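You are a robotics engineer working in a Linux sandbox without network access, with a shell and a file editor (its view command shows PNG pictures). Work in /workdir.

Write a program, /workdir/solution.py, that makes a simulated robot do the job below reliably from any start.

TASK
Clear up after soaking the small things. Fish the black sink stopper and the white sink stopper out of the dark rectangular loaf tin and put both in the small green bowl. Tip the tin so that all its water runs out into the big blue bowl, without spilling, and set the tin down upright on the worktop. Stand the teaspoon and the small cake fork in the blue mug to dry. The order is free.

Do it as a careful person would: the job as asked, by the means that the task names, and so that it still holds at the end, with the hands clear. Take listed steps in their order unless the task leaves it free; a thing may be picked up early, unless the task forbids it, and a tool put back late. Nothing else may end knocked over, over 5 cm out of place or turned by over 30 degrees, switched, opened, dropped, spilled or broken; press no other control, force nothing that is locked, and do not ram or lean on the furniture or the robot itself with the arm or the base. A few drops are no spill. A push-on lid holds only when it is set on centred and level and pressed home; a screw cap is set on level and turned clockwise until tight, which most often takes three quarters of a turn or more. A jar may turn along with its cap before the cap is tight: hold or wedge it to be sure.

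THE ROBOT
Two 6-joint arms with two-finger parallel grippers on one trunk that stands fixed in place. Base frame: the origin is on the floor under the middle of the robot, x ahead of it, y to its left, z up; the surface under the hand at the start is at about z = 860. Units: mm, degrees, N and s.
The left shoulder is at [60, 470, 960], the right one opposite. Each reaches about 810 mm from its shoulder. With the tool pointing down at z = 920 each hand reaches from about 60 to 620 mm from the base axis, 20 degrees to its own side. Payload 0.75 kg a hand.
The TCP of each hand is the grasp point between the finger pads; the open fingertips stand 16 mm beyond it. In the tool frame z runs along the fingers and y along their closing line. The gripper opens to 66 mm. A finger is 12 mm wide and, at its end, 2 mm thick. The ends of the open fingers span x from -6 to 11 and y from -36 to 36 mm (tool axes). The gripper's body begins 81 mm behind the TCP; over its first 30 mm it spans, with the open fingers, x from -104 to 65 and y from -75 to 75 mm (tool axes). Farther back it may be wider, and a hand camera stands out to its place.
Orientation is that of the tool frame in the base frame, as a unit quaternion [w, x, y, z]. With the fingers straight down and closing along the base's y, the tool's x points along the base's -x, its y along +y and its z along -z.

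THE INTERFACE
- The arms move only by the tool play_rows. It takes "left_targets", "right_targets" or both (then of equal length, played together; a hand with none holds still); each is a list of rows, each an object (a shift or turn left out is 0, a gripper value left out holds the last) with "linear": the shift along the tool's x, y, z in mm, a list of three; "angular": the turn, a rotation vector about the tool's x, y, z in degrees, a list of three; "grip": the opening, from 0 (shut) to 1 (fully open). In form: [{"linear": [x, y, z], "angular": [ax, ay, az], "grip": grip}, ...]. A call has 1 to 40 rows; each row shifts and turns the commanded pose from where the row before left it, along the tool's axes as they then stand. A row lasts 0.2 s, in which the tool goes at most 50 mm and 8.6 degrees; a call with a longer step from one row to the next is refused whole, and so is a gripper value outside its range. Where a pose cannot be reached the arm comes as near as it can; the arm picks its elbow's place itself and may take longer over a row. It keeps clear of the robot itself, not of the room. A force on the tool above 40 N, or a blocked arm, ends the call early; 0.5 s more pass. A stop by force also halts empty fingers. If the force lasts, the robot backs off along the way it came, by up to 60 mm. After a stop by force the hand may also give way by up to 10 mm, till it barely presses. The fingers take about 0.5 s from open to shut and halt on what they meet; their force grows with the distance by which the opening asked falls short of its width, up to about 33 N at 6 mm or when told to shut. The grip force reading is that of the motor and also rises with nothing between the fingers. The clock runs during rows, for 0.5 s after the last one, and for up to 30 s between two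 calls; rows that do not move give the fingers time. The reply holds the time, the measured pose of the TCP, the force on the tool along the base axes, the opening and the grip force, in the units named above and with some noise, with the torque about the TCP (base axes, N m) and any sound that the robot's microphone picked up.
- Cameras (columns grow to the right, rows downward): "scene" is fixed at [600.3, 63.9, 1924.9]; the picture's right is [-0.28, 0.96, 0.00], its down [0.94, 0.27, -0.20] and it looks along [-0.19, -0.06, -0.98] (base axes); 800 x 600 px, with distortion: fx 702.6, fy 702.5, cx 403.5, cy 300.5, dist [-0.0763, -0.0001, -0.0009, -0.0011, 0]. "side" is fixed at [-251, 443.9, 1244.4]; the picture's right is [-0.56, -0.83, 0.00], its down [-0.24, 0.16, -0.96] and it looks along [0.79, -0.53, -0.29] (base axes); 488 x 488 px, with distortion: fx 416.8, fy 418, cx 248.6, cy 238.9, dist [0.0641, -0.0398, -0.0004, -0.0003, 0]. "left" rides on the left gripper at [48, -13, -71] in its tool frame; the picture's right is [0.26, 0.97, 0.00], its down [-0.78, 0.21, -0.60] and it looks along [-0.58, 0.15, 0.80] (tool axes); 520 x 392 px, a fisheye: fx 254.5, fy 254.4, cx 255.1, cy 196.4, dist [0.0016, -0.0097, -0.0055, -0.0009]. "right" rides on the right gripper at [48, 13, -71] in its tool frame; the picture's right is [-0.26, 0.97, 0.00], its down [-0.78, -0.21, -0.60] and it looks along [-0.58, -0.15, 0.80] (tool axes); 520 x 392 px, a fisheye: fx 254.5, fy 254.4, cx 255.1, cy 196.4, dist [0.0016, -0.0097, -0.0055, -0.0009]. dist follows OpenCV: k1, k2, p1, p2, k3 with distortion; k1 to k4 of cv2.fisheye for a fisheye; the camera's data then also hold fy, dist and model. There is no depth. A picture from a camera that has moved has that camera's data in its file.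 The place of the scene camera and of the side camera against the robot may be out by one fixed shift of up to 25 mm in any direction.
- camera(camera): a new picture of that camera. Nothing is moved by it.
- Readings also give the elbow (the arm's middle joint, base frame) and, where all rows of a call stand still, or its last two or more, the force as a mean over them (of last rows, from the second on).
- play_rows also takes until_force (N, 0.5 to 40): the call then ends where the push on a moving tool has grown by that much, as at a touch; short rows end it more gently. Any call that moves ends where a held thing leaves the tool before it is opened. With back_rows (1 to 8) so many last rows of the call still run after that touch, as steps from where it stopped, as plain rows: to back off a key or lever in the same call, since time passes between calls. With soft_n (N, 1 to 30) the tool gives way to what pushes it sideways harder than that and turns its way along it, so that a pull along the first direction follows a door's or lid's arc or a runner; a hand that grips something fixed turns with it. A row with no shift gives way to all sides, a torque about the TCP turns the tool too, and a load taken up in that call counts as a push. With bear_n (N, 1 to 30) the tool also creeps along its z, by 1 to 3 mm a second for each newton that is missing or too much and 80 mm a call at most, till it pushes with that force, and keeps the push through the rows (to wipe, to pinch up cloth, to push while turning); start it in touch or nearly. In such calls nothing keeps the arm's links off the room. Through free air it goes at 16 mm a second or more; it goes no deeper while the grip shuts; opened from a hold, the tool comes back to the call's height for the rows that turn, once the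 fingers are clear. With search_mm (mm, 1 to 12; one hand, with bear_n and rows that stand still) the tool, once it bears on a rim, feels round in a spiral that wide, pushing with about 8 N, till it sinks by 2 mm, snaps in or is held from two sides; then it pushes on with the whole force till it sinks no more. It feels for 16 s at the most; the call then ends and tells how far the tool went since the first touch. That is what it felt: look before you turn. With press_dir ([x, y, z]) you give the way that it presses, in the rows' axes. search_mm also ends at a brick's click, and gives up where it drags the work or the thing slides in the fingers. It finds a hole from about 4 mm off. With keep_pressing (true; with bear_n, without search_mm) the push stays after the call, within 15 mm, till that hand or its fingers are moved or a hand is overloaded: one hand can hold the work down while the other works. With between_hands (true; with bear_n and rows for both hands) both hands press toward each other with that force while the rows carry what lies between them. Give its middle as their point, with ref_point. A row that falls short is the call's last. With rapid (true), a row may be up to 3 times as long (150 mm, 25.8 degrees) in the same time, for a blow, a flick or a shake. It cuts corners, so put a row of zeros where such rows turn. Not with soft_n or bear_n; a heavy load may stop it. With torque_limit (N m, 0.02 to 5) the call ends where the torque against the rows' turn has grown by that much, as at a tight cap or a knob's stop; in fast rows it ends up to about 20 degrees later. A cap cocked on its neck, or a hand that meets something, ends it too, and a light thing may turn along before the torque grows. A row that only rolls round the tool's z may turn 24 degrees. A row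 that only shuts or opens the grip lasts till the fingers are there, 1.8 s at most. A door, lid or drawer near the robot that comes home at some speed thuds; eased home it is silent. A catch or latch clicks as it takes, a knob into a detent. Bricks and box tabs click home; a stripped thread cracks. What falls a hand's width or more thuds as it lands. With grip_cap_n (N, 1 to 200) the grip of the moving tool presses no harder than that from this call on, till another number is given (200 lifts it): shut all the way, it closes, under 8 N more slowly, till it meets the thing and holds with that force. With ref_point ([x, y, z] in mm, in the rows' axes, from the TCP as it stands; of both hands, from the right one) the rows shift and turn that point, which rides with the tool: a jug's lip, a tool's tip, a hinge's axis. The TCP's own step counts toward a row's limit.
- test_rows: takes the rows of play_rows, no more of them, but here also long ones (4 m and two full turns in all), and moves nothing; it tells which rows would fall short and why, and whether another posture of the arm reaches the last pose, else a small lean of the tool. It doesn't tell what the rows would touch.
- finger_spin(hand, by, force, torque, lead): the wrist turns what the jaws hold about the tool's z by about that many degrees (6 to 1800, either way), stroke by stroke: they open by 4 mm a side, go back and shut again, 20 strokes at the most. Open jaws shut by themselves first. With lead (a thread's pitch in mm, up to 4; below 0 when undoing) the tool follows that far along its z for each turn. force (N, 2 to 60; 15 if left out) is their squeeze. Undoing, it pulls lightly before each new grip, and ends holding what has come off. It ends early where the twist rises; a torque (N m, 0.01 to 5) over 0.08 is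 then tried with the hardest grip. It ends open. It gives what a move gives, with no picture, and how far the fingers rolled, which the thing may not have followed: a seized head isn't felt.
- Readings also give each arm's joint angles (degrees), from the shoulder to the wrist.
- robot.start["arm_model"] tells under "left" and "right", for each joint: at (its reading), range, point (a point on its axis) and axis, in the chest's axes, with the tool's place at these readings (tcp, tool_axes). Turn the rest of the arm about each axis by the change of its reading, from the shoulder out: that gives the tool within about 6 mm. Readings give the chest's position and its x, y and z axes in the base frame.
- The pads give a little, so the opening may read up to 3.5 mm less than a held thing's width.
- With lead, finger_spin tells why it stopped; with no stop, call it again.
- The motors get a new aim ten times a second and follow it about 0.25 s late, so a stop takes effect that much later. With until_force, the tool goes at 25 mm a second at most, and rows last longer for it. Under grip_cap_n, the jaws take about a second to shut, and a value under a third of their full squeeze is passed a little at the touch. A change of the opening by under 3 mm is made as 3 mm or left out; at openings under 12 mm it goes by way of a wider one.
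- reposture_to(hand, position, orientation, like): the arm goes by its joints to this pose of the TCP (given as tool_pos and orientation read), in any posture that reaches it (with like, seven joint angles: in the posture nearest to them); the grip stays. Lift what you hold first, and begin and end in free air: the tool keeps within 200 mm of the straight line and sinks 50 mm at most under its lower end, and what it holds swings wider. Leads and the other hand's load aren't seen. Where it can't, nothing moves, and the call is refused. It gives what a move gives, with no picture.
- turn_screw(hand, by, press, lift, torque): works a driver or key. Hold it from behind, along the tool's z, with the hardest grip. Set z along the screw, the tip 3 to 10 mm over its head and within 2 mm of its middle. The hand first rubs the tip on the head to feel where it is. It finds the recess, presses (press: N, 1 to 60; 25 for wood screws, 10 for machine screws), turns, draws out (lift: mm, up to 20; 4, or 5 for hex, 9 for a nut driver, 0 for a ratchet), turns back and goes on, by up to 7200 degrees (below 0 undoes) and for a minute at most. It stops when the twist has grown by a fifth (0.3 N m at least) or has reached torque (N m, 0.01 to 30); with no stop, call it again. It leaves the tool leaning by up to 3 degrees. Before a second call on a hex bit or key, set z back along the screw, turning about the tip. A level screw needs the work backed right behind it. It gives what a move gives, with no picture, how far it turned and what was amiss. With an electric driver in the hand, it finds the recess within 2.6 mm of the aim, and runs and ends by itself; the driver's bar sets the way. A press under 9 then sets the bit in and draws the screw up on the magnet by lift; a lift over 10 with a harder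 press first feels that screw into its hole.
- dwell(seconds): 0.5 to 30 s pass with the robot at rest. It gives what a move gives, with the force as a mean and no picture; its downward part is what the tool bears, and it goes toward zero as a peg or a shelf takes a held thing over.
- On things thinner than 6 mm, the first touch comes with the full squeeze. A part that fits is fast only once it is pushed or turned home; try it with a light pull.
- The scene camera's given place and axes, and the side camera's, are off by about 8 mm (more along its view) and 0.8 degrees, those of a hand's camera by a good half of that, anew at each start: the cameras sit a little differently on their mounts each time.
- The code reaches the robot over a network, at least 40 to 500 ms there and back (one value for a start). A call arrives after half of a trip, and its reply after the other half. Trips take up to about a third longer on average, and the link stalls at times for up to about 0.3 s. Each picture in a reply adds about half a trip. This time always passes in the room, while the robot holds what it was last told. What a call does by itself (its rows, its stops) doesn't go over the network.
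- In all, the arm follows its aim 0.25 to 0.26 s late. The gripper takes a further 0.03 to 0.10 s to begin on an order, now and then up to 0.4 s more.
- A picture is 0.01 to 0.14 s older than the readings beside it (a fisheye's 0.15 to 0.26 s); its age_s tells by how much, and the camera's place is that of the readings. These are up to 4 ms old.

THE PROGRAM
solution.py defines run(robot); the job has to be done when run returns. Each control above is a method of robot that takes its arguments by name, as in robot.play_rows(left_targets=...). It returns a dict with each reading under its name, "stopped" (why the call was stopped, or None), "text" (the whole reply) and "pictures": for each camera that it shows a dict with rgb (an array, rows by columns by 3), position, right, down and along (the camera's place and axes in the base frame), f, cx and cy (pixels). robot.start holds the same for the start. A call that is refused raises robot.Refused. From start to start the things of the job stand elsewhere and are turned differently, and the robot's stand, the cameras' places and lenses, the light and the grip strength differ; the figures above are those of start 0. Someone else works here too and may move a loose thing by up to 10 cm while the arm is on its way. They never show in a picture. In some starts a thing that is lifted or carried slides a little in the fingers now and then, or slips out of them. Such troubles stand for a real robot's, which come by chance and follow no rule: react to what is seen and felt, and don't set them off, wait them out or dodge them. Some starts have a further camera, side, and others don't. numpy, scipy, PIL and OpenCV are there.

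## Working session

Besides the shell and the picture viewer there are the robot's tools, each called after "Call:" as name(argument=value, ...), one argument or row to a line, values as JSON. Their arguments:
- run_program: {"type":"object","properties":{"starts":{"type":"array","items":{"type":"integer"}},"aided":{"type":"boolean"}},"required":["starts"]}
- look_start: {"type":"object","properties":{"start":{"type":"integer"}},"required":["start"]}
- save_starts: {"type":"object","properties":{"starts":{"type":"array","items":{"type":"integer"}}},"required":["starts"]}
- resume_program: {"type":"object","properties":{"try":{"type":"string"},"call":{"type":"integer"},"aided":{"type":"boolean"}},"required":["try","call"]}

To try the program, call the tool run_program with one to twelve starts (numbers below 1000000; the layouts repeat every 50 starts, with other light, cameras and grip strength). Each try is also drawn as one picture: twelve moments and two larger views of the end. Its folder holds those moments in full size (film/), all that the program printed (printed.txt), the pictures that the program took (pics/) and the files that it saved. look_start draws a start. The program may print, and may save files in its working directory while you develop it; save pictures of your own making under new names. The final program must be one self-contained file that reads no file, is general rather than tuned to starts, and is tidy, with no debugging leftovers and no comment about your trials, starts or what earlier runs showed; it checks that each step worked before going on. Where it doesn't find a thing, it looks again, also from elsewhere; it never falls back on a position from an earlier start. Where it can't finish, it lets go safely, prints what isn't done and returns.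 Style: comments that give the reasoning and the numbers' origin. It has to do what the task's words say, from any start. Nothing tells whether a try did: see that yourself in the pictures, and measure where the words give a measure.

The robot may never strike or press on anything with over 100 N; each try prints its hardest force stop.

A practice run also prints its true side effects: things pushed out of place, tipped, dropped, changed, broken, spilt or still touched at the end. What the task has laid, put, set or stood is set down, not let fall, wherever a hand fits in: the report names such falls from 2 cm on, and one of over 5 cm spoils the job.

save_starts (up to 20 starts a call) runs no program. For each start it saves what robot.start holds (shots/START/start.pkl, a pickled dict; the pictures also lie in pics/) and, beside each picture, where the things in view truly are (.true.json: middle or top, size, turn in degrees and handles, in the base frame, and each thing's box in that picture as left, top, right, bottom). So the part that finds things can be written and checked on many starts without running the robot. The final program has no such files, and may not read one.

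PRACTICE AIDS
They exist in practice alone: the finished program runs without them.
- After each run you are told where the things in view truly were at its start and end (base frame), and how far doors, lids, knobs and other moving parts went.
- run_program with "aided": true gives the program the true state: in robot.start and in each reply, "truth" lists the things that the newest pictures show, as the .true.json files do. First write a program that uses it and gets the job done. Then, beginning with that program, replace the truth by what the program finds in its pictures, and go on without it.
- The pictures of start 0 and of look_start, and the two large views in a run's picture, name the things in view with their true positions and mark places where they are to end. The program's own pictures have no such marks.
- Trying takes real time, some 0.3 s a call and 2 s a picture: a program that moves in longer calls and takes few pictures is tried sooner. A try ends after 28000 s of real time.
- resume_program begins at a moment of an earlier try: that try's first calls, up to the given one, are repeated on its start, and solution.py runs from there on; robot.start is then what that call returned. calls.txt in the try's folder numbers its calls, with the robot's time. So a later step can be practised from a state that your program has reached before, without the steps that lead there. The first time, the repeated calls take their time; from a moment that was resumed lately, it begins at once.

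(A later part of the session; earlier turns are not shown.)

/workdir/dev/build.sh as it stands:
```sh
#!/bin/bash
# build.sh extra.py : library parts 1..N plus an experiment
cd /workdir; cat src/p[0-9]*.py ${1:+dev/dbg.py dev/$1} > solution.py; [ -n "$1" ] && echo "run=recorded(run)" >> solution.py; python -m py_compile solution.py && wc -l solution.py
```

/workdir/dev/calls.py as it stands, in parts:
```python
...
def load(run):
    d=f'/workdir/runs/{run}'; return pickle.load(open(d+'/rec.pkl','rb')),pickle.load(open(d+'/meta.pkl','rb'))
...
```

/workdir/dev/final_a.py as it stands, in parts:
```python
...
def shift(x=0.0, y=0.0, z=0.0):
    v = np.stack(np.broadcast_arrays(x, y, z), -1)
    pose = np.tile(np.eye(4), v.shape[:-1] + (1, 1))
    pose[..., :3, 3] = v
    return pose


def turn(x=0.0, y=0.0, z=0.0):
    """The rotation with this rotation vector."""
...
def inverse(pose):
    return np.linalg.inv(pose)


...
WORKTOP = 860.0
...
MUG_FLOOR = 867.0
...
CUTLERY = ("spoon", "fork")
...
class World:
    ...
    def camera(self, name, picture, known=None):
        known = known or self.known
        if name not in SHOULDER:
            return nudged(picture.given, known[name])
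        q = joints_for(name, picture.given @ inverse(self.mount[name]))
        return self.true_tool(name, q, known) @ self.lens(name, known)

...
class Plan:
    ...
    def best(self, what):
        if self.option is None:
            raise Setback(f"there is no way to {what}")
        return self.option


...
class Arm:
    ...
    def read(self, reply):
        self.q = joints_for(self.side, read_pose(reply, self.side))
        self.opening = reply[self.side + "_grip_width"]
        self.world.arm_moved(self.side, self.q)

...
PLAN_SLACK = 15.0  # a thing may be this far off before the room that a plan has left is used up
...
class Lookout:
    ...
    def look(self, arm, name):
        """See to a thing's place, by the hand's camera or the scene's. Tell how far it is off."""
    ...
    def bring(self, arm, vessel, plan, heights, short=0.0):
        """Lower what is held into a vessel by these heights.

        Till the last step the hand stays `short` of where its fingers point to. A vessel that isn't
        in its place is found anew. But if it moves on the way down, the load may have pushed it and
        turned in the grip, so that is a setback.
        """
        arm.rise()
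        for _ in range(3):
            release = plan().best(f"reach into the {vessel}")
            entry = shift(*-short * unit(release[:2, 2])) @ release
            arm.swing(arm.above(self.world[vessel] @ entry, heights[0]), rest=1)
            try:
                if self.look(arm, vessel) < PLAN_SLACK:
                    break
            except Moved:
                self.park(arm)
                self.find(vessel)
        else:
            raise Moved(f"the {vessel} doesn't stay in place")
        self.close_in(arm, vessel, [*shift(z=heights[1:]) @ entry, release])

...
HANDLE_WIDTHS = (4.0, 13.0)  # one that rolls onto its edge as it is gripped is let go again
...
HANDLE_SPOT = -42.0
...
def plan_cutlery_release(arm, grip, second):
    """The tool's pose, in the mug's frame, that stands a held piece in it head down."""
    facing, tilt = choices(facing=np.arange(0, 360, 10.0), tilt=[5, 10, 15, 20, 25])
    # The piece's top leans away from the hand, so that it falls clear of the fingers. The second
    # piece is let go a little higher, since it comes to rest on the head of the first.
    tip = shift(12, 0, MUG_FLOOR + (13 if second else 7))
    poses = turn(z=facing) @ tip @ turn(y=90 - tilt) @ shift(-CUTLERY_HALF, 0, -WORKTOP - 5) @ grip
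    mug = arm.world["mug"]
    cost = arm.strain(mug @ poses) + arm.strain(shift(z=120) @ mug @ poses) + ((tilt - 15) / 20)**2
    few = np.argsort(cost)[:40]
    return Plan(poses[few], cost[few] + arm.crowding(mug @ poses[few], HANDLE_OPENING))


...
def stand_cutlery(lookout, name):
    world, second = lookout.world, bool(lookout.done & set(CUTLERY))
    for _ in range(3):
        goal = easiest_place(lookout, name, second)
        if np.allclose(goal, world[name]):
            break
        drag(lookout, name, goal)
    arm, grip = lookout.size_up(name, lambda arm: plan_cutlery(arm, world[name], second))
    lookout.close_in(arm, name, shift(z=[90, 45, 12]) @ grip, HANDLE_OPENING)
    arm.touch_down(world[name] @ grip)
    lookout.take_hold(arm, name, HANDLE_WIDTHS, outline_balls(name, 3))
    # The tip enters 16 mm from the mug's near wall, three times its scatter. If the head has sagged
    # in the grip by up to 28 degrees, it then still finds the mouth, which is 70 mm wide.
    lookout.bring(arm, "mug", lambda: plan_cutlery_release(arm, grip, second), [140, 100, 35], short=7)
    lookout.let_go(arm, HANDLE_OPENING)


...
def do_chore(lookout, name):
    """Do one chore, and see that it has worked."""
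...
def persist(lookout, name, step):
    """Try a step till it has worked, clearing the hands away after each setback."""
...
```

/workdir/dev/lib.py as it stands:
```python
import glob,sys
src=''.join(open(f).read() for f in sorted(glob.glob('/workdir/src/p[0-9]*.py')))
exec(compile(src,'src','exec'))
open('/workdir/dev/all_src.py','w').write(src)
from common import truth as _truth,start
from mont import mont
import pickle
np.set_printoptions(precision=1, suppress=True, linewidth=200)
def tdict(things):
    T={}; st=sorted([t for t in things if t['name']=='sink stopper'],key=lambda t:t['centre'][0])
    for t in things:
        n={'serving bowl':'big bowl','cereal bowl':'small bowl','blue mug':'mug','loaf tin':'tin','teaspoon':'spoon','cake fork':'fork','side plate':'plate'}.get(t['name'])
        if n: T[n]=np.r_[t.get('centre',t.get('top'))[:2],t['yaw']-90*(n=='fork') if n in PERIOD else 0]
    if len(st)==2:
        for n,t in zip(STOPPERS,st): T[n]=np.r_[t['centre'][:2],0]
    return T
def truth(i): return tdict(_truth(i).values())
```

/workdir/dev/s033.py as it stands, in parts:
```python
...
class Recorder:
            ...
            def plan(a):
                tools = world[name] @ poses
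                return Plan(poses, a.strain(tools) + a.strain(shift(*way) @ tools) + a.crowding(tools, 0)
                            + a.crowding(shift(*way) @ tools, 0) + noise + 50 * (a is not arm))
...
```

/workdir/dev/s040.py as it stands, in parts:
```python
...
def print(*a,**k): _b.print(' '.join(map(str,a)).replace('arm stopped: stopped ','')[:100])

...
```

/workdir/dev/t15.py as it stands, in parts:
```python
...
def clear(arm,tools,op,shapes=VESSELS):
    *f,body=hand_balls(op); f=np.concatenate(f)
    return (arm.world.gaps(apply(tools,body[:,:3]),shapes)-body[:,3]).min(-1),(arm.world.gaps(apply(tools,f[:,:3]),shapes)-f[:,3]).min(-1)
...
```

View /workdir/dev/pairs.png

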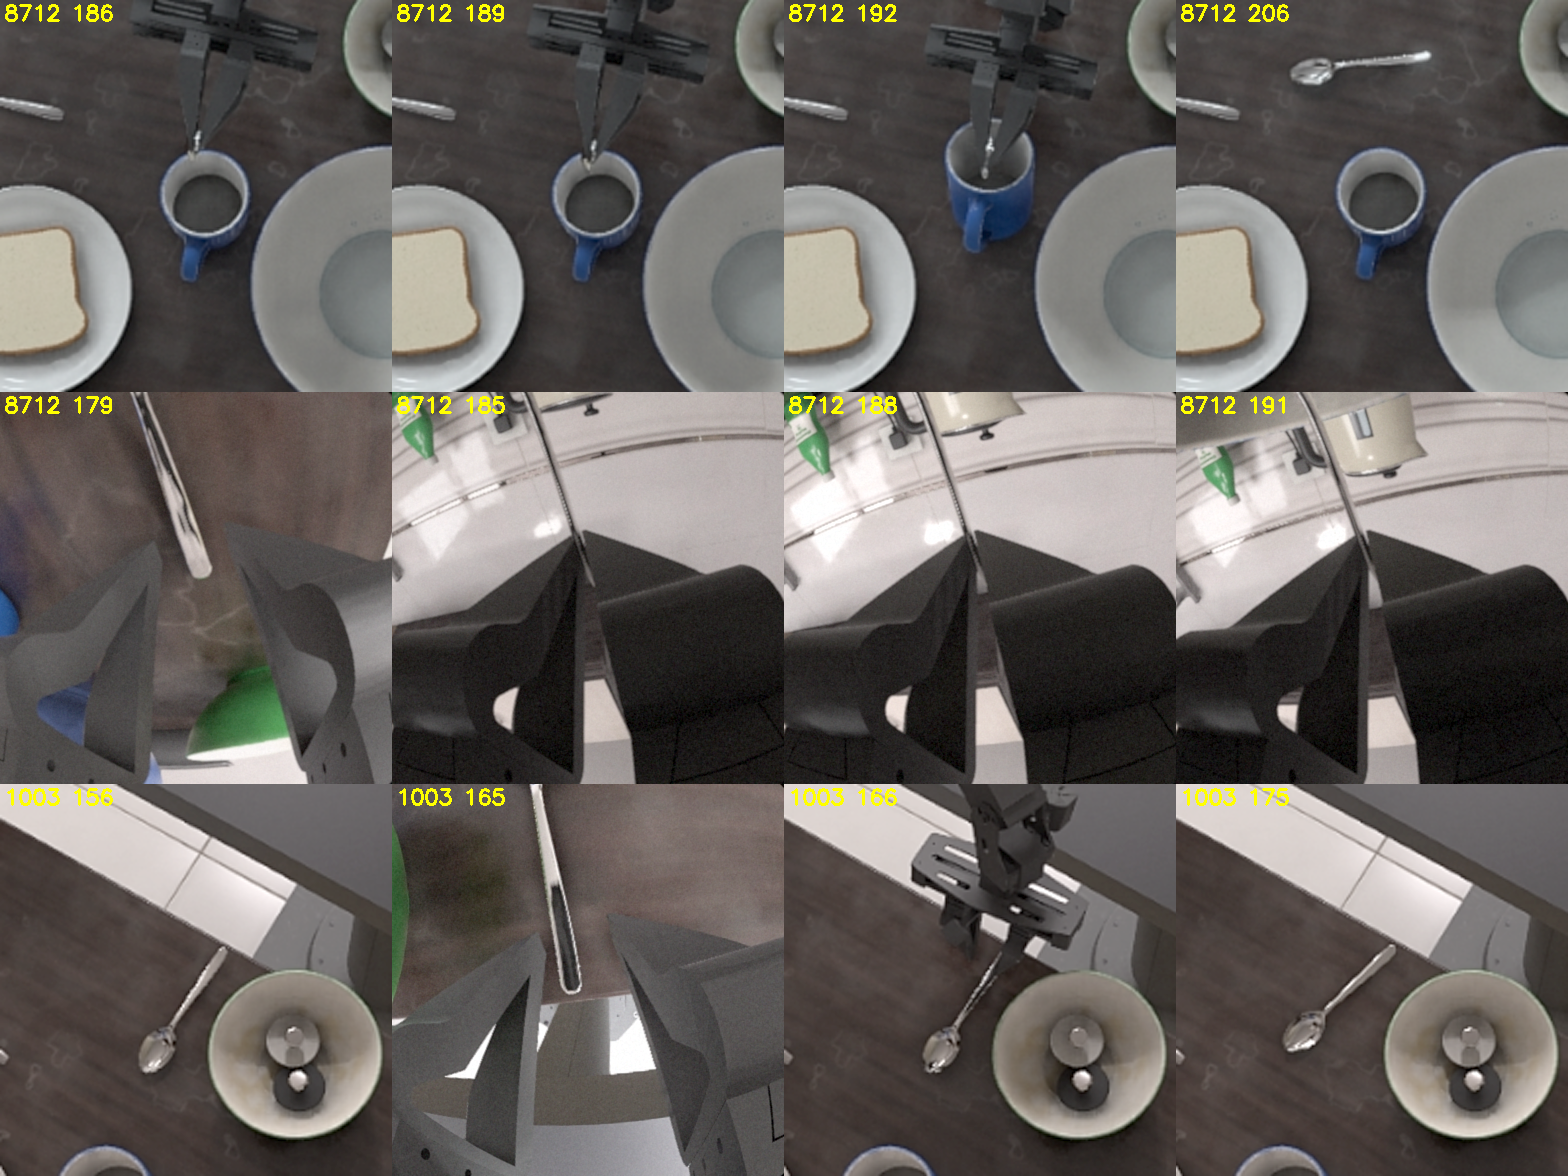

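```bash
cd /workdir/dev && rm -rf ../old/src_i && cp -r ../src ../old/src_i && cat dbg.py none.py && cat calls.py && cat tips.py && ./build.sh none.py && cp ../solution.py s043.py
```

```text
np.set_printoptions(precision=1, suppress=True, linewidth=200)
import pickle as _pickle, sys as _sys
class Recorder:
    def __init__(s,robot): s.robot=robot; s.start=robot.start; s.Refused=robot.Refused; s.log=[('start',{},robot.start)]; s.meta=[None]
    def __getattr__(s,name):
        def call(**kw):
            r=getattr(s.robot,name)(**kw); s.log.append((name,kw,r))
            f=_sys._getframe(1); st=[]; arm=None
            while f and f.f_code.co_name!='recorded_run':
                st.append('%s:%d'%(f.f_code.co_name,f.f_lineno)); f=f.f_back
            s.meta.append(st[::-1])
            return r
        return call
def recorded(fn):
    def recorded_run(robot):
        if type(robot).__name__=='Replay': return fn(robot)
        r=Recorder(robot)
        try: return fn(r)
        finally:
            _pickle.dump(r.log,open('rec.pkl','wb')); _pickle.dump(r.meta,open('meta.pkl','wb'))
    return recorded_run
import builtins as _b
def print(*a,**k): _b.print(' '.join(map(str,a)).replace('arm stopped: stopped ','')[:100])

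from lib import *
def load(run):
    d=f'/workdir/runs/{run}'; return pickle.load(open(d+'/rec.pkl','rb')),pickle.load(open(d+'/meta.pkl','rb'))
def where(m): return '>'.join(x.split(':')[0][:9]+(':'+x.split(':')[1] if k==0 else '') for k,x in enumerate([x for x in m if x.split(':')[0] not in('run','play','follow','<lambda>','picture','persist')]))
if __name__=='__main__':
  L,M=load(sys.argv[1]); a,b=int(sys.argv[2]),int(sys.argv[3]); name=sys.argv[4] if len(sys.argv)>4 else '###'
  cmd={s:read_pose(L[0][2],s) for s in SHOULDER}
  for i,(n,k,r) in enumerate(L):
    t=['%s y%d t%s'%(np.array(t['centre']).astype(int),t['yaw'],t.get('tilt')) for t in (r.get('truth') or []) if name in t['name'] and 'centre' in t]
    if n!='play_rows':
        if a<=i<=b and len(sys.argv)>5: print(i,k.get('camera',n),*t)
        continue
    for s in SHOULDER:
        if s+'_targets' not in k: continue
        for row in k[s+'_targets']: cmd[s]=cmd[s]@shift(*row.get('linear',[0,0,0]))@turn(*row.get('angular',[0,0,0]))
        R=read_pose(r,s); I=lambda v:str(np.round(v).astype(int).tolist()).replace(' ','')
        if a<=i<=b: print(i,where(M[i]),'t%.0f'%r['t'],'n%d'%len(k[s+'_targets']),I(origin(R)),'lag',I(difference(R,cmd[s])),'q',I(joints_for(s,R)),'w',r[s+'_grip_width'],'F',I(r[s+'_contact_force']),*t,(r['stopped'] or '')[:70])
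        if r['stopped']: cmd[s]=R
"""true place of a held piece's tip against the mug, just above the rim: toward the hand, sideways"""
from calls import *
A=[]
for run in sorted(sum([glob.glob('/workdir/runs/'+a+'*') for a in sys.argv[1:]],[])):
    run=run.split('/')[-1]
    try: L,M=load(run)
    except: continue
    mug=None; out=[]; prev=None
    for i,(n,k,r) in enumerate(L):
        for t in r.get('truth') or []:
            if t['name']=='blue mug': mug=np.array(t['top'])
        if n!='play_rows': continue
        fn=[x.split(':')[0] for x in M[i]]
        first=prev is not None and 'swing' in prev and 'bring' in prev; prev=fn
        if not('stand_cutlery' in fn and 'bring' in fn and 'close_in' in fn and first): continue
        s='left' if 'left_targets' in k else 'right'; R=read_pose(r,s)
        C=[t for t in r['truth'] if t['name'] in('teaspoon','cake fork') and t['centre'][2]>980]
        if not C: continue
        t=C[0]; c=np.array(t['centre']); h=np.array(t['handles'][0]) if t.get('handles') else None
        back=-unit(R[:2,2]); side=np.array([-back[1],back[0]])
        if t['name']=='teaspoon' and r[s+'_grip_width']>4:
            d=abs(np.cos(np.radians(t['tilt'])))*np.array([np.cos(np.radians(t['yaw'])),np.sin(np.radians(t['yaw']))])
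        elif t['name']=='teaspoon': d=unit(c-h)[:2]
        else: d=np.sin(np.radians(t['tilt']))*unit((c-h)[:2]) if h is not None and length((c-h)[:2])>0 else 0*back
        tip=c[:2]+70*d-mug[:2]
        q=joints_for(s,R)
        out.append('%s%s r%3d s%3d t%3d w%.0f q4 %4d'%(t['name'][:1],s[0],tip@back,tip@side,t['tilt'],r[s+'_grip_width'],q[3])); A.append((t['name'][0]=='t',tip@back,tip@side))
    print(run,*out,sep=' | ')
A=np.array(A)
for k in (1,0): a=A[A[:,0]==k,1:]; print('spoon' if k else 'fork',len(a),np.median(a,0),a.std(0))
1603 solution.py
```

Call:
run_program(
  starts=[8712],
  aided=true,
)

```text
start 8712: the program ran to its end; ended at 464 s after 205 calls; force stops 0; side effects: none; picture: runs/043_start8712/film.png
truly, at the start (base frame, mm): sink stopper middle [480.0, 330.0, 877.0], turned -90.0 degrees; cereal bowl middle [364.0, 107.0, 894.0], turned -84.0 degrees; sink stopper middle [580.0, 330.0, 877.0], turned -90.0 degrees; loaf tin middle [530.0, 330.0, 895.0], turned 0.0 degrees; serving bowl middle [595.0, 120.0, 910.0], turned -90.0 degrees; dark worktop top [660.0, 100.0, 860.0], turned -90.0 degrees; teaspoon middle [465.0, -91.0, 867.0], turned -77.0 degrees; blue mug top [550.0, -60.0, 867.0], turned 0.0 degrees; cake fork middle [490.0, -289.0, 863.0], turned 0.0 degrees; tumbler middle [430.0, -650.0, 906.0], turned -90.0 degrees; kitchen scale tare button middle [524.0, -685.0, 879.0], slid to -0.0 (shut 0.0, open 2.0); kitchen scale middle [610.0, -630.0, 869.0], turned -90.0 degrees
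truly, at the end (base frame, mm): sink stopper middle [375.0, 120.0, 884.0], turned -152.0 degrees; cereal bowl middle [364.0, 107.0, 894.0], turned -84.0 degrees; sink stopper middle [345.0, 93.0, 890.0], turned 174.0 degrees; loaf tin middle [533.0, 348.0, 895.0], turned 1.0 degrees; serving bowl middle [595.0, 120.0, 910.0], turned -90.0 degrees; dark worktop top [660.0, 100.0, 860.0], turned -90.0 degrees; teaspoon middle [566.0, -60.0, 927.0], turned -176.0 degrees; blue mug top [550.0, -60.0, 867.0], turned 0.0 degrees; cake fork middle [557.0, -49.0, 927.0], turned -81.0 degrees; tumbler middle [430.0, -650.0, 906.0], turned -90.0 degrees; kitchen scale tare button middle [524.0, -685.0, 879.0], slid to -0.0 (shut 0.0, open 2.0)
truly, parts that move: kitchen scale tare button slides from 0 (shut) to 2 (open) mm: -0 at the start, -0 to -0 on the way, -0 at the end; toaster browning dial turns from 0 (shut) to 250 (open) degrees: 100 at the start, 100 to 100 on the way, 100 at the end; right base cupboard door turns from 0 (shut) to 108 (open) degrees: 0 at the start, 0 to 0 on the way, 0 at the end; toaster lever slides from 0 (shut) to 76 (open) mm: -0 at the start, -0 to -0 on the way, -0 at the end; toaster cancel button slides from 0 (shut) to 2 (open) mm: -0 at the start, -0 to -0 on the way, -0 at the end; kettle lid turns from 0 (shut) to 82 (open) degrees: -0 at the start, -0 to -0 on the way, -0 at the end; kettle switch turns from 0 (shut) to 14 (open) degrees: 0 at the start, 0 to 0 on the way, 0 at the end; top drawer slides from 0 (shut) to 595 (open) mm: 0 at the start, 0 to 0 on the way, 0 at the end
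All done.
```

```bash
cd /workdir/dev && python3 tips.py 035 037 038 040 043 2>&1 | cut -c1-130; sed -n 143,172p ../runs/042_start8712/calls.txt | tr '\n' ';'; grep -o '"t": [0-9.]*' ../runs/042_start8712/pics/{179_right,185_right,188_right,191_right}.json; cat ../runs/042_start8712/pics/185_right.json | head -c 600
```

```text
035_start62 | tr r 17 s  5 t 85 w7 q4 -115 | cr r  3 s  3 t167 w9 q4  -76
035_start63 | tr r 28 s  0 t 76 w8 q4   81 | cr r  6 s  0 t164 w9 q4   79
035_start64 | tr r 25 s  1 t 76 w8 q4   67 | cr r  4 s  1 t165 w9 q4   80
035_start65 | tr r 16 s  1 t 86 w8 q4  -64 | cr r -4 s  2 t161 w9 q4  -76
035_start66 | tr r 30 s  0 t 76 w8 q4   66 | cr r  1 s  3 t159 w9 q4  -83
035_start67 | tr r 18 s  2 t 79 w7 q4  -73 | cr r  3 s  1 t167 w9 q4  -83
035_start68 | tr r 25 s  1 t 80 w8 q4  -88 | cr r  3 s  1 t165 w9 q4  -85
035_start69 | tr r 28 s-11 t100 w1 q4  -86 | cr r  6 s  0 t168 w9 q4  -85
035_start70 | tr r 24 s  1 t 80 w7 q4  117 | cr r -1 s  0 t159 w9 q4   94
035_start71 | tr r 17 s  3 t 79 w7 q4  -74 | cr r  5 s  2 t163 w9 q4  -86
035_start72 | tr r 29 s  2 t 79 w7 q4 -141 | cr r 16 s  1 t174 w9 q4 -134
035_start73 | tr r 22 s -1 t 77 w7 q4   76 | cr r  7 s  1 t164 w9 q4   83
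037_start74 | tr r 32 s -4 t 79 w8 q4   84 | cr r  6 s  3 t164 w9 q4  -83
037_start75 | tr r 24 s -4 t 77 w7 q4   79 | cr r  5 s  0 t164 w9 q4   90
037_start76 | tr r 20 s  0 t 78 w7 q4  -75 | cr r  5 s  2 t165 w9 q4  -85
037_start77 | tr r 30 s  5 t 84 w8 q4 -135 | tr r 42 s  4 t 79 w8 q4  125 | tr r 53 s  5 t 74 w8 q4  133 | cr r 18 s  1 t175 w9 q4
037_start78 | tr r 25 s  1 t 76 w8 q4  -67 | cr r  4 s  1 t164 w9 q4  -77
037_start79 | tr r 28 s  1 t 74 w7 q4   16 | cr r  2 s  0 t167 w9 q4  -81
037_start80 | tr r 28 s  1 t 86 w7 q4  -59 | cr r 18 s  0 t174 w9 q4  137
037_start81 | tr r 18 s  5 t 89 w7 q4 -133 | cr r  5 s  2 t164 w9 q4  -81
037_start82 | tr r 22 s  2 t 76 w7 q4  -69 | cr r  5 s  1 t164 w9 q4  -81
037_start83 | tr r 28 s -2 t 79 w7 q4   95 | cr r  0 s  1 t159 w9 q4   85
037_start84 | tr r 28 s  0 t 80 w8 q4   94 | cr r  5 s  1 t164 w9 q4  -78
037_start85 | tr r 23 s  3 t 76 w7 q4  -71 | cr r  6 s  2 t164 w9 q4  -81
038_start100 | tr r 22 s  0 t 75 w8 q4  -73 | cr r  0 s  1 t164 w9 q4  -82
038_start101 | tr r 22 s  4 t 77 w8 q4  -85 | cr r -3 s  3 t171 w9 q4  -84
038_start102 | tr r 20 s  2 t 76 w7 q4  -76 | cr r -2 s  2 t164 w9 q4  -87
038_start103 | tr r 19 s  2 t 81 w8 q4   56 | cr r  1 s  2 t164 w9 q4   78
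038_start104 | tr r 20 s  2 t 76 w8 q4  -77 | cr r  0 s  0 t164 w9 q4   83
038_start105 | tr r 22 s  1 t 75 w7 q4  -68 | cr r -8 s  0 t159 w9 q4  -77
038_start122 | tr r 22 s  2 t 80 w7 q4 -141 | cr r  8 s  3 t175 w9 q4 -133
038_start127 | tr r 20 s  2 t 85 w7 q4 -134 | cr r 11 s  3 t175 w9 q4  119
038_start86 | tr r 25 s  3 t 85 w7 q4  127 | cr r 13 s  2 t174 w9 q4  135
038_start87 | tr r 22 s  1 t 76 w8 q4   64 | cr r -5 s  2 t159 w9 q4   75
038_start88 | tr r 19 s  0 t 79 w7 q4  -73 | cr r -2 s  3 t168 w9 q4  -82
038_start89 | tr r 23 s  0 t 85 w7 q4  118 | cr r -7 s  2 t174 w9 q4  -81
040_start106 | tr r 20 s  2 t 75 w8 q4  -66 | cr r -7 s  0 t159 w9 q4   88
040_start107 | tr r 18 s  3 t 77 w8 q4  -74 | cr r -4 s  0 t159 w9 q4   81
040_start108 | tr r 20 s  7 t 85 w7 q4 -106 | cr r -2 s  3 t165 w9 q4  -78
040_start109 | tl r 17 s -1 t 86 w7 q4 -110 | cr r  1 s  1 t165 w9 q4  -72
040_start110 | tr r 10 s -1 t 84 w8 q4   48 | cr r  0 s  1 t164 w9 q4  -78
040_start111 | tr r 22 s  6 t 76 w8 q4  -76 | cr r  1 s  0 t165 w9 q4  -87
040_start112 | tr r  9 s  2 t 90 w7 q4 -104 | cr r -2 s  2 t167 w9 q4  -75
040_start119 | tr r 21 s  1 t 75 w8 q4  -85 | cr r  1 s -1 t164 w9 q4  -84
040_start125 | tr r 24 s -3 t 80 w7 q4   87 | cr r  5 s  0 t164 w9 q4   90
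040_start129 | tr r 20 s  0 t 75 w7 q4   16 | cr r  2 s  0 t164 w9 q4  -82
040_start133 | tr r 22 s -2 t 79 w7 q4   95 | cr r -3 s  0 t159 w9 q4   85
040_start139 | tr r 14 s -1 t 88 w7 q4  118 | cr r -4 s  2 t169 w9 q4  -81
043_start8712 | tr r 23 s  3 t 84 w7 q4 -104 | cr r  0 s  1 t164 w9 q4  -76
spoon 52 [22.3  1.7] [6.9 3.2]
fork 49 [2.1 1.6] [6.2 1.4]
143 328.4 s play_rows;144 331.6 s play_rows;145 335.8 s play_rows;146 336.0 s camera;147 347.9 s play_rows;148 348.2 s camera;149 352.1 s play_rows;150 352.4 s camera;151 355.0 s play_rows;152 355.3 s camera;153 357.9 s play_rows;154 358.2 s camera;155 360.8 s play_rows;156 362.4 s play_rows;157 363.8 s play_rows;158 367.2 s play_rows;159 373.0 s play_rows;160 373.2 s camera;161 373.7 s camera;162 376.1 s play_rows;163 376.3 s camera;164 376.8 s camera;165 379.5 s play_rows;166 379.8 s camera;167 380.2 s camera;168 383.4 s play_rows;169 392.2 s play_rows;170 393.3 s play_rows;171 395.3 s play_rows;172 397.5 s play_rows;{"position": [473.9, -69.2, 1064.6], "right": [0.0716, 0.9606, 0.2684], "down": [-0.6347, -0.1637, 0.7552], "along": [0.7694, -0.2245, 0.598], "f": 254.5, "cx": 255.1, "cy": 196.4, "fy": 254.4, "dist": [0.0016, -0.0097, -0.0055, -0.0009], "model": "fisheye", "age_s": 0.236}
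```

```bash
cd /workdir && cat > solution.py <<'EOF'
def run(robot):
    s = robot.start
    print(s["t"], s["right_grip_width"], s["right_tool_pos"], s["right_orientation"], s["right_joint angles"])
    r = robot.camera(camera="scene")
    for t in r["truth"]:
        if t["name"] in ("teaspoon", "blue mug", "mug"):
            print({k: v for k, v in t.items() if k != "box"})
EOF
```

```text
(no output)
```

Call:
resume_program(
  try="042_start8712",
  call=162,
  aided=true,
)

```text
start 8712: the program ran to its end; ended at 377 s after 1 calls; force stops 0; side effects: stirring spoon is still touched; stirring spoon does not stay where it was left; picture: runs/044_start8712/film.png
truly, at the start (base frame, mm): sink stopper middle [480.0, 330.0, 877.0], turned -90.0 degrees; cereal bowl middle [364.0, 107.0, 894.0], turned -84.0 degrees; sink stopper middle [580.0, 330.0, 877.0], turned -90.0 degrees; loaf tin middle [530.0, 330.0, 895.0], turned 0.0 degrees; serving bowl middle [595.0, 120.0, 910.0], turned -90.0 degrees; dark worktop top [660.0, 100.0, 860.0], turned -90.0 degrees; teaspoon middle [465.0, -91.0, 867.0], turned -77.0 degrees; blue mug top [550.0, -60.0, 867.0], turned 0.0 degrees; cake fork middle [490.0, -289.0, 863.0], turned 0.0 degrees; tumbler middle [430.0, -650.0, 906.0], turned -90.0 degrees; kitchen scale tare button middle [524.0, -685.0, 879.0], slid to -0.0 (shut 0.0, open 2.0); kitchen scale middle [610.0, -630.0, 869.0], turned -90.0 degrees
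truly, at the end (base frame, mm): sink stopper middle [376.0, 120.0, 884.0], turned -155.0 degrees; cereal bowl middle [364.0, 107.0, 894.0], turned -84.0 degrees; sink stopper middle [347.0, 92.0, 890.0], turned 174.0 degrees; loaf tin middle [532.0, 346.0, 895.0], turned 0.0 degrees; serving bowl middle [595.0, 120.0, 910.0], turned -90.0 degrees; dark worktop top [660.0, 100.0, 860.0], turned -90.0 degrees; teaspoon middle [532.0, -65.0, 1044.0], turned -138.0 degrees; blue mug top [550.0, -60.0, 867.0], turned 0.0 degrees; cake fork middle [490.0, -289.0, 863.0], turned 0.0 degrees; mug middle [568.0, -60.0, 907.0], turned 0.0 degrees; slice of bread middle [664.0, -211.0, 873.0]; side plate middle [665.0, -210.0, 870.0], turned -90.0 degrees; kettle switch middle [802.0, -138.0, 898.0], turned to 0.0 degrees (shut 0.0, open 14.0); kettle lid middle [876.0, -56.0, 1075.0], turned to -0.0 degrees (shut 0.0, open 82.0); kettle middle [885.0, -83.0, 974.0], turned -70.0 degrees; kettle base middle [874.0, -53.0, 871.0], turned -70.0 degrees
truly, parts that move: kitchen scale tare button slides from 0 (shut) to 2 (open) mm: -0 at the start, -0 to -0 on the way, -0 at the end; toaster browning dial turns from 0 (shut) to 250 (open) degrees: 100 at the start, 100 to 100 on the way, 100 at the end; right base cupboard door turns from 0 (shut) to 108 (open) degrees: 0 at the start, 0 to 0 on the way, 0 at the end; toaster lever slides from 0 (shut) to 76 (open) mm: -0 at the start, -0 to -0 on the way, -0 at the end; kettle lid turns from 0 (shut) to 82 (open) degrees: -0 at the start, -0 to -0 on the way, -0 at the end; kettle switch turns from 0 (shut) to 14 (open) degrees: 0 at the start, 0 to 0 on the way, 0 at the end
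376.1 1.3 [542.3, -88.6, 1076.7] [0.718, 0.032, 0.694, -0.026] [54.5, 32.2, 0.0, 79.7, -104.4, 62.5, 116.5]
{'name': 'teaspoon', 'centre': [532.0, -65.0, 1044.0], 'size': [140.0, 29.0, 14.0], 'yaw': -138.0, 'tilt': 100, 'foot_top_z': [972.0, 1115.0], 'handles': [[535.0, -62.0, 1063.0]]}
{'name': 'blue mug', 'top': [550.0, -60.0, 867.0], 'size': [51.0, 51.0], 'yaw': 0.0}
{'name': 'mug', 'centre': [568.0, -60.0, 907.0], 'size': [116.0, 78.0, 95.0], 'yaw': 0.0, 'tilt': 0, 'foot_top_z': [860.0, 955.0], 'handles': [[622.0, -60.0, 915.0]]}
```

```bash
cd /workdir && cp dev/final_a.py solution.py && md5sum solution.py
```

```text
0fbf92cbe043820680865037baba529f  solution.py
```

```bash
cd /workdir/dev && cat > rolls.py <<'EOF'
from calls import *
for run in sorted(glob.glob('/workdir/runs/0[234]*/rec.pkl')):
    run=run.split('/')[-2]
    try: L,M=load(run)
    except: continue
    seq=[]
    def flush():
        if seq and seq[0][2]>=4 and min(w for _,_,w in seq)<5: print(run,' '.join('%d%s:%.1f'%s for s in seq))
        seq.clear()
    for i,(n,k,r) in enumerate(L):
        if n!='play_rows' or not M[i]: continue
        fn=[x.split(':')[0] for x in M[i]]
        s='left' if 'left_targets' in k else 'right'
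        if 'stand_cutlery' in fn and ('take_hold' in fn or 'bring' in fn):
            if 'take_hold' in fn: flush()
            seq.append((i,[f for f in fn if f in('take_hold','rise','swing','close_in','park')][0][:2],r[s+'_grip_width']))
        else: flush()
    flush()
EOF
python3 rolls.py | cut -c1-150 | tail -40; ls -d ../runs/0[234]*/rec.pkl | wc -l
```

```text
025_start22 141ta:7.8 142ri:0.0
028_start52 147ta:9.0 148ri:0.0
032_start59 149ta:7.6 150ri:7.6 151sw:0.0
032_start59 164ta:8.0 165ri:0.0
035_start66 173ta:8.8 174ri:0.0
035_start69 157ta:6.8 158ri:0.0
035_start69 172ta:7.3 173ri:7.3 174sw:1.3 175sw:1.3 178cl:1.3 181cl:1.3 184cl:1.3
036_start62 88ta:8.9 89ri:0.0
036_start72 47ta:6.8 48ri:1.3 49sw:1.3 52cl:1.3 55cl:1.3 58cl:1.3
036_start89 48ta:7.8 49ri:1.1 50sw:0.7
036_start89 103ta:8.9 104ri:0.0
037_start76 145ta:7.6 146ri:0.0
038_start101 145ta:7.6 146ri:0.0
127
```

```bash
cd /workdir/dev && cat sub.py && grep -l "def bring" ../src/*.py && grep -l "def plan_cutlery_release" ../src/*.py && cat e13.py && python3 - <<'EOF'
import glob
def sub(old, new):
    hits = [f for f in glob.glob('/workdir/src/p*.py') if old in open(f).read()]
    assert len(hits) == 1 and open(hits[0]).read().count(old) == 1, (old, hits)
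    s = open(hits[0]).read(); open(hits[0], 'w').write(s.replace(old, new))
sub('''            release = plan().best(f"reach into the {vessel}")
''', '''            opening, release = arm.opening, plan().best(f"reach into the {vessel}")
''')
sub('''            try:
                if self.look(arm, vessel) < PLAN_SLACK:
                    break
''', '''            try:
                # Fingers that have shut further hold the load another way, which takes a new plan.
                if self.look(arm, vessel) < PLAN_SLACK and arm.opening > opening - 3:
                    break
''')
sub('''    # piece is let go a little higher, since it comes to rest on the head of the first.
    tip = shift(12, 0, MUG_FLOOR + (13 if second else 7))
''', '''    # piece is let go a little higher, since it comes to rest on the head of the first. One that has
    # rolled onto its edge on the way reaches about half its head's width nearer to the hand.
    rolled = arm.opening < HANDLE_WIDTHS[0]
    tip = shift(0 if rolled else 12, 0, MUG_FLOOR + (13 if second else 7))
''')
sub('''    # in the grip by up to 28 degrees, it then still finds the mouth, which is 70 mm wide.
    lookout.bring(arm, "mug", lambda: plan_cutlery_release(arm, grip, second), [140, 100, 35], short=7)
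''', '''    # in the grip by up to 28 degrees, it then still finds the mouth, which is 70 mm wide. It passes
    # the rim at a height of 80. Should it land on it, the look at 65 shows that before the mug topples.
    heights = [140, 100, 65, 35]
    lookout.bring(arm, "mug", lambda: plan_cutlery_release(arm, grip, second), heights, short=7)
''')
EOF
cat > e14.py <<'EOF'
# cutlery only, gripped with a sway that rolls the handle over
_plan_cutlery, _take_hold, _choices = plan_cutlery, Lookout.take_hold, choices
def choices(**v):
    return _choices(**v)
def plan_cutlery(arm, place, second):
    p = _plan_cutlery(arm, place, second)
    if p.option is not None:
        at = shift(HANDLE_SPOT, 0, WORKTOP)
        sign = 1 if (arm.world.known["mug"][0] * 10) % 2 < 1 else -1
        sign = SIGN.setdefault(second, sign)
        sway = np.degrees(np.arcsin(p.option[2, 1])) * np.sign(p.option[1, 1])
        p.option = shift(z=2) @ at @ turn(x=sign * 13 - sway) @ inverse(at) @ p.option
    return p
SIGN = {}
def take_hold(self, arm, name, widths, balls):
    _take_hold(self, arm, name, (0.4, widths[1]), balls)
    print(name, "held at", arm.opening)
Lookout.take_hold = take_hold
def run(robot):
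    lookout = Lookout(robot)
    persist(lookout, "looking round", lookout.calibrate)
    for name in CUTLERY:
        persist(lookout, name, lambda: do_chore(lookout, name))
    print("done", sorted(lookout.done))
EOF
./build.sh e14.py && cp ../solution.py s045.py
```

```text
import glob
def sub(n,a,b,count=1):
    f=glob.glob('/workdir/src/p%02d_*.py'%n)[0]; s=open(f).read(); assert s.count(a)==count,(f,a,s.count(a)); open(f,'w').write(s.replace(a,b))
../src/p06_looking.py
../src/p09_cutlery.py

# cutlery only, with one forced sideways rake of each piece first
CHORES={k:v for k,v in CHORES.items() if k in CUTLERY}
_drag=drag; _stand=stand_cutlery; _forced=set()
def drag(lookout,name,goal):
    a=lookout.world.known[name].copy()
    pl=min([plan_dragging(r,name,goal) for r in lookout.arms.values()],key=lambda p:p.cost)
    _drag(lookout,name,goal); b=lookout.world.known[name]
    _b.print(name,'rake' if abs(origin(pl.option)[1])>12 else 'press','%.1f'%pl.cost,'want',origin(goal)[:2]-a[:2],'got',b-a)
def _st(lookout,name):
    w=lookout.world
    if name not in _forced and np.allclose(easiest_place(lookout,name,False),w[name]):
        _forced.add(name)
        others=np.concatenate([apply(w[o],OUTLINE[o][:,0]) for o in w.lying-{name}])
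        goals=[w[name]@shift(0,s) for s in (-45,45)]
        room=[length(apply(g,OUTLINE[name][:,0])[:,None,:2]-others[:,:2]).min() for g in goals]
        if max(room)>25: drag(lookout,name,goals[int(np.argmax(room))])
    _stand(lookout,name)
CHORES={k:_st for k in CHORES}
1631 solution.py
```

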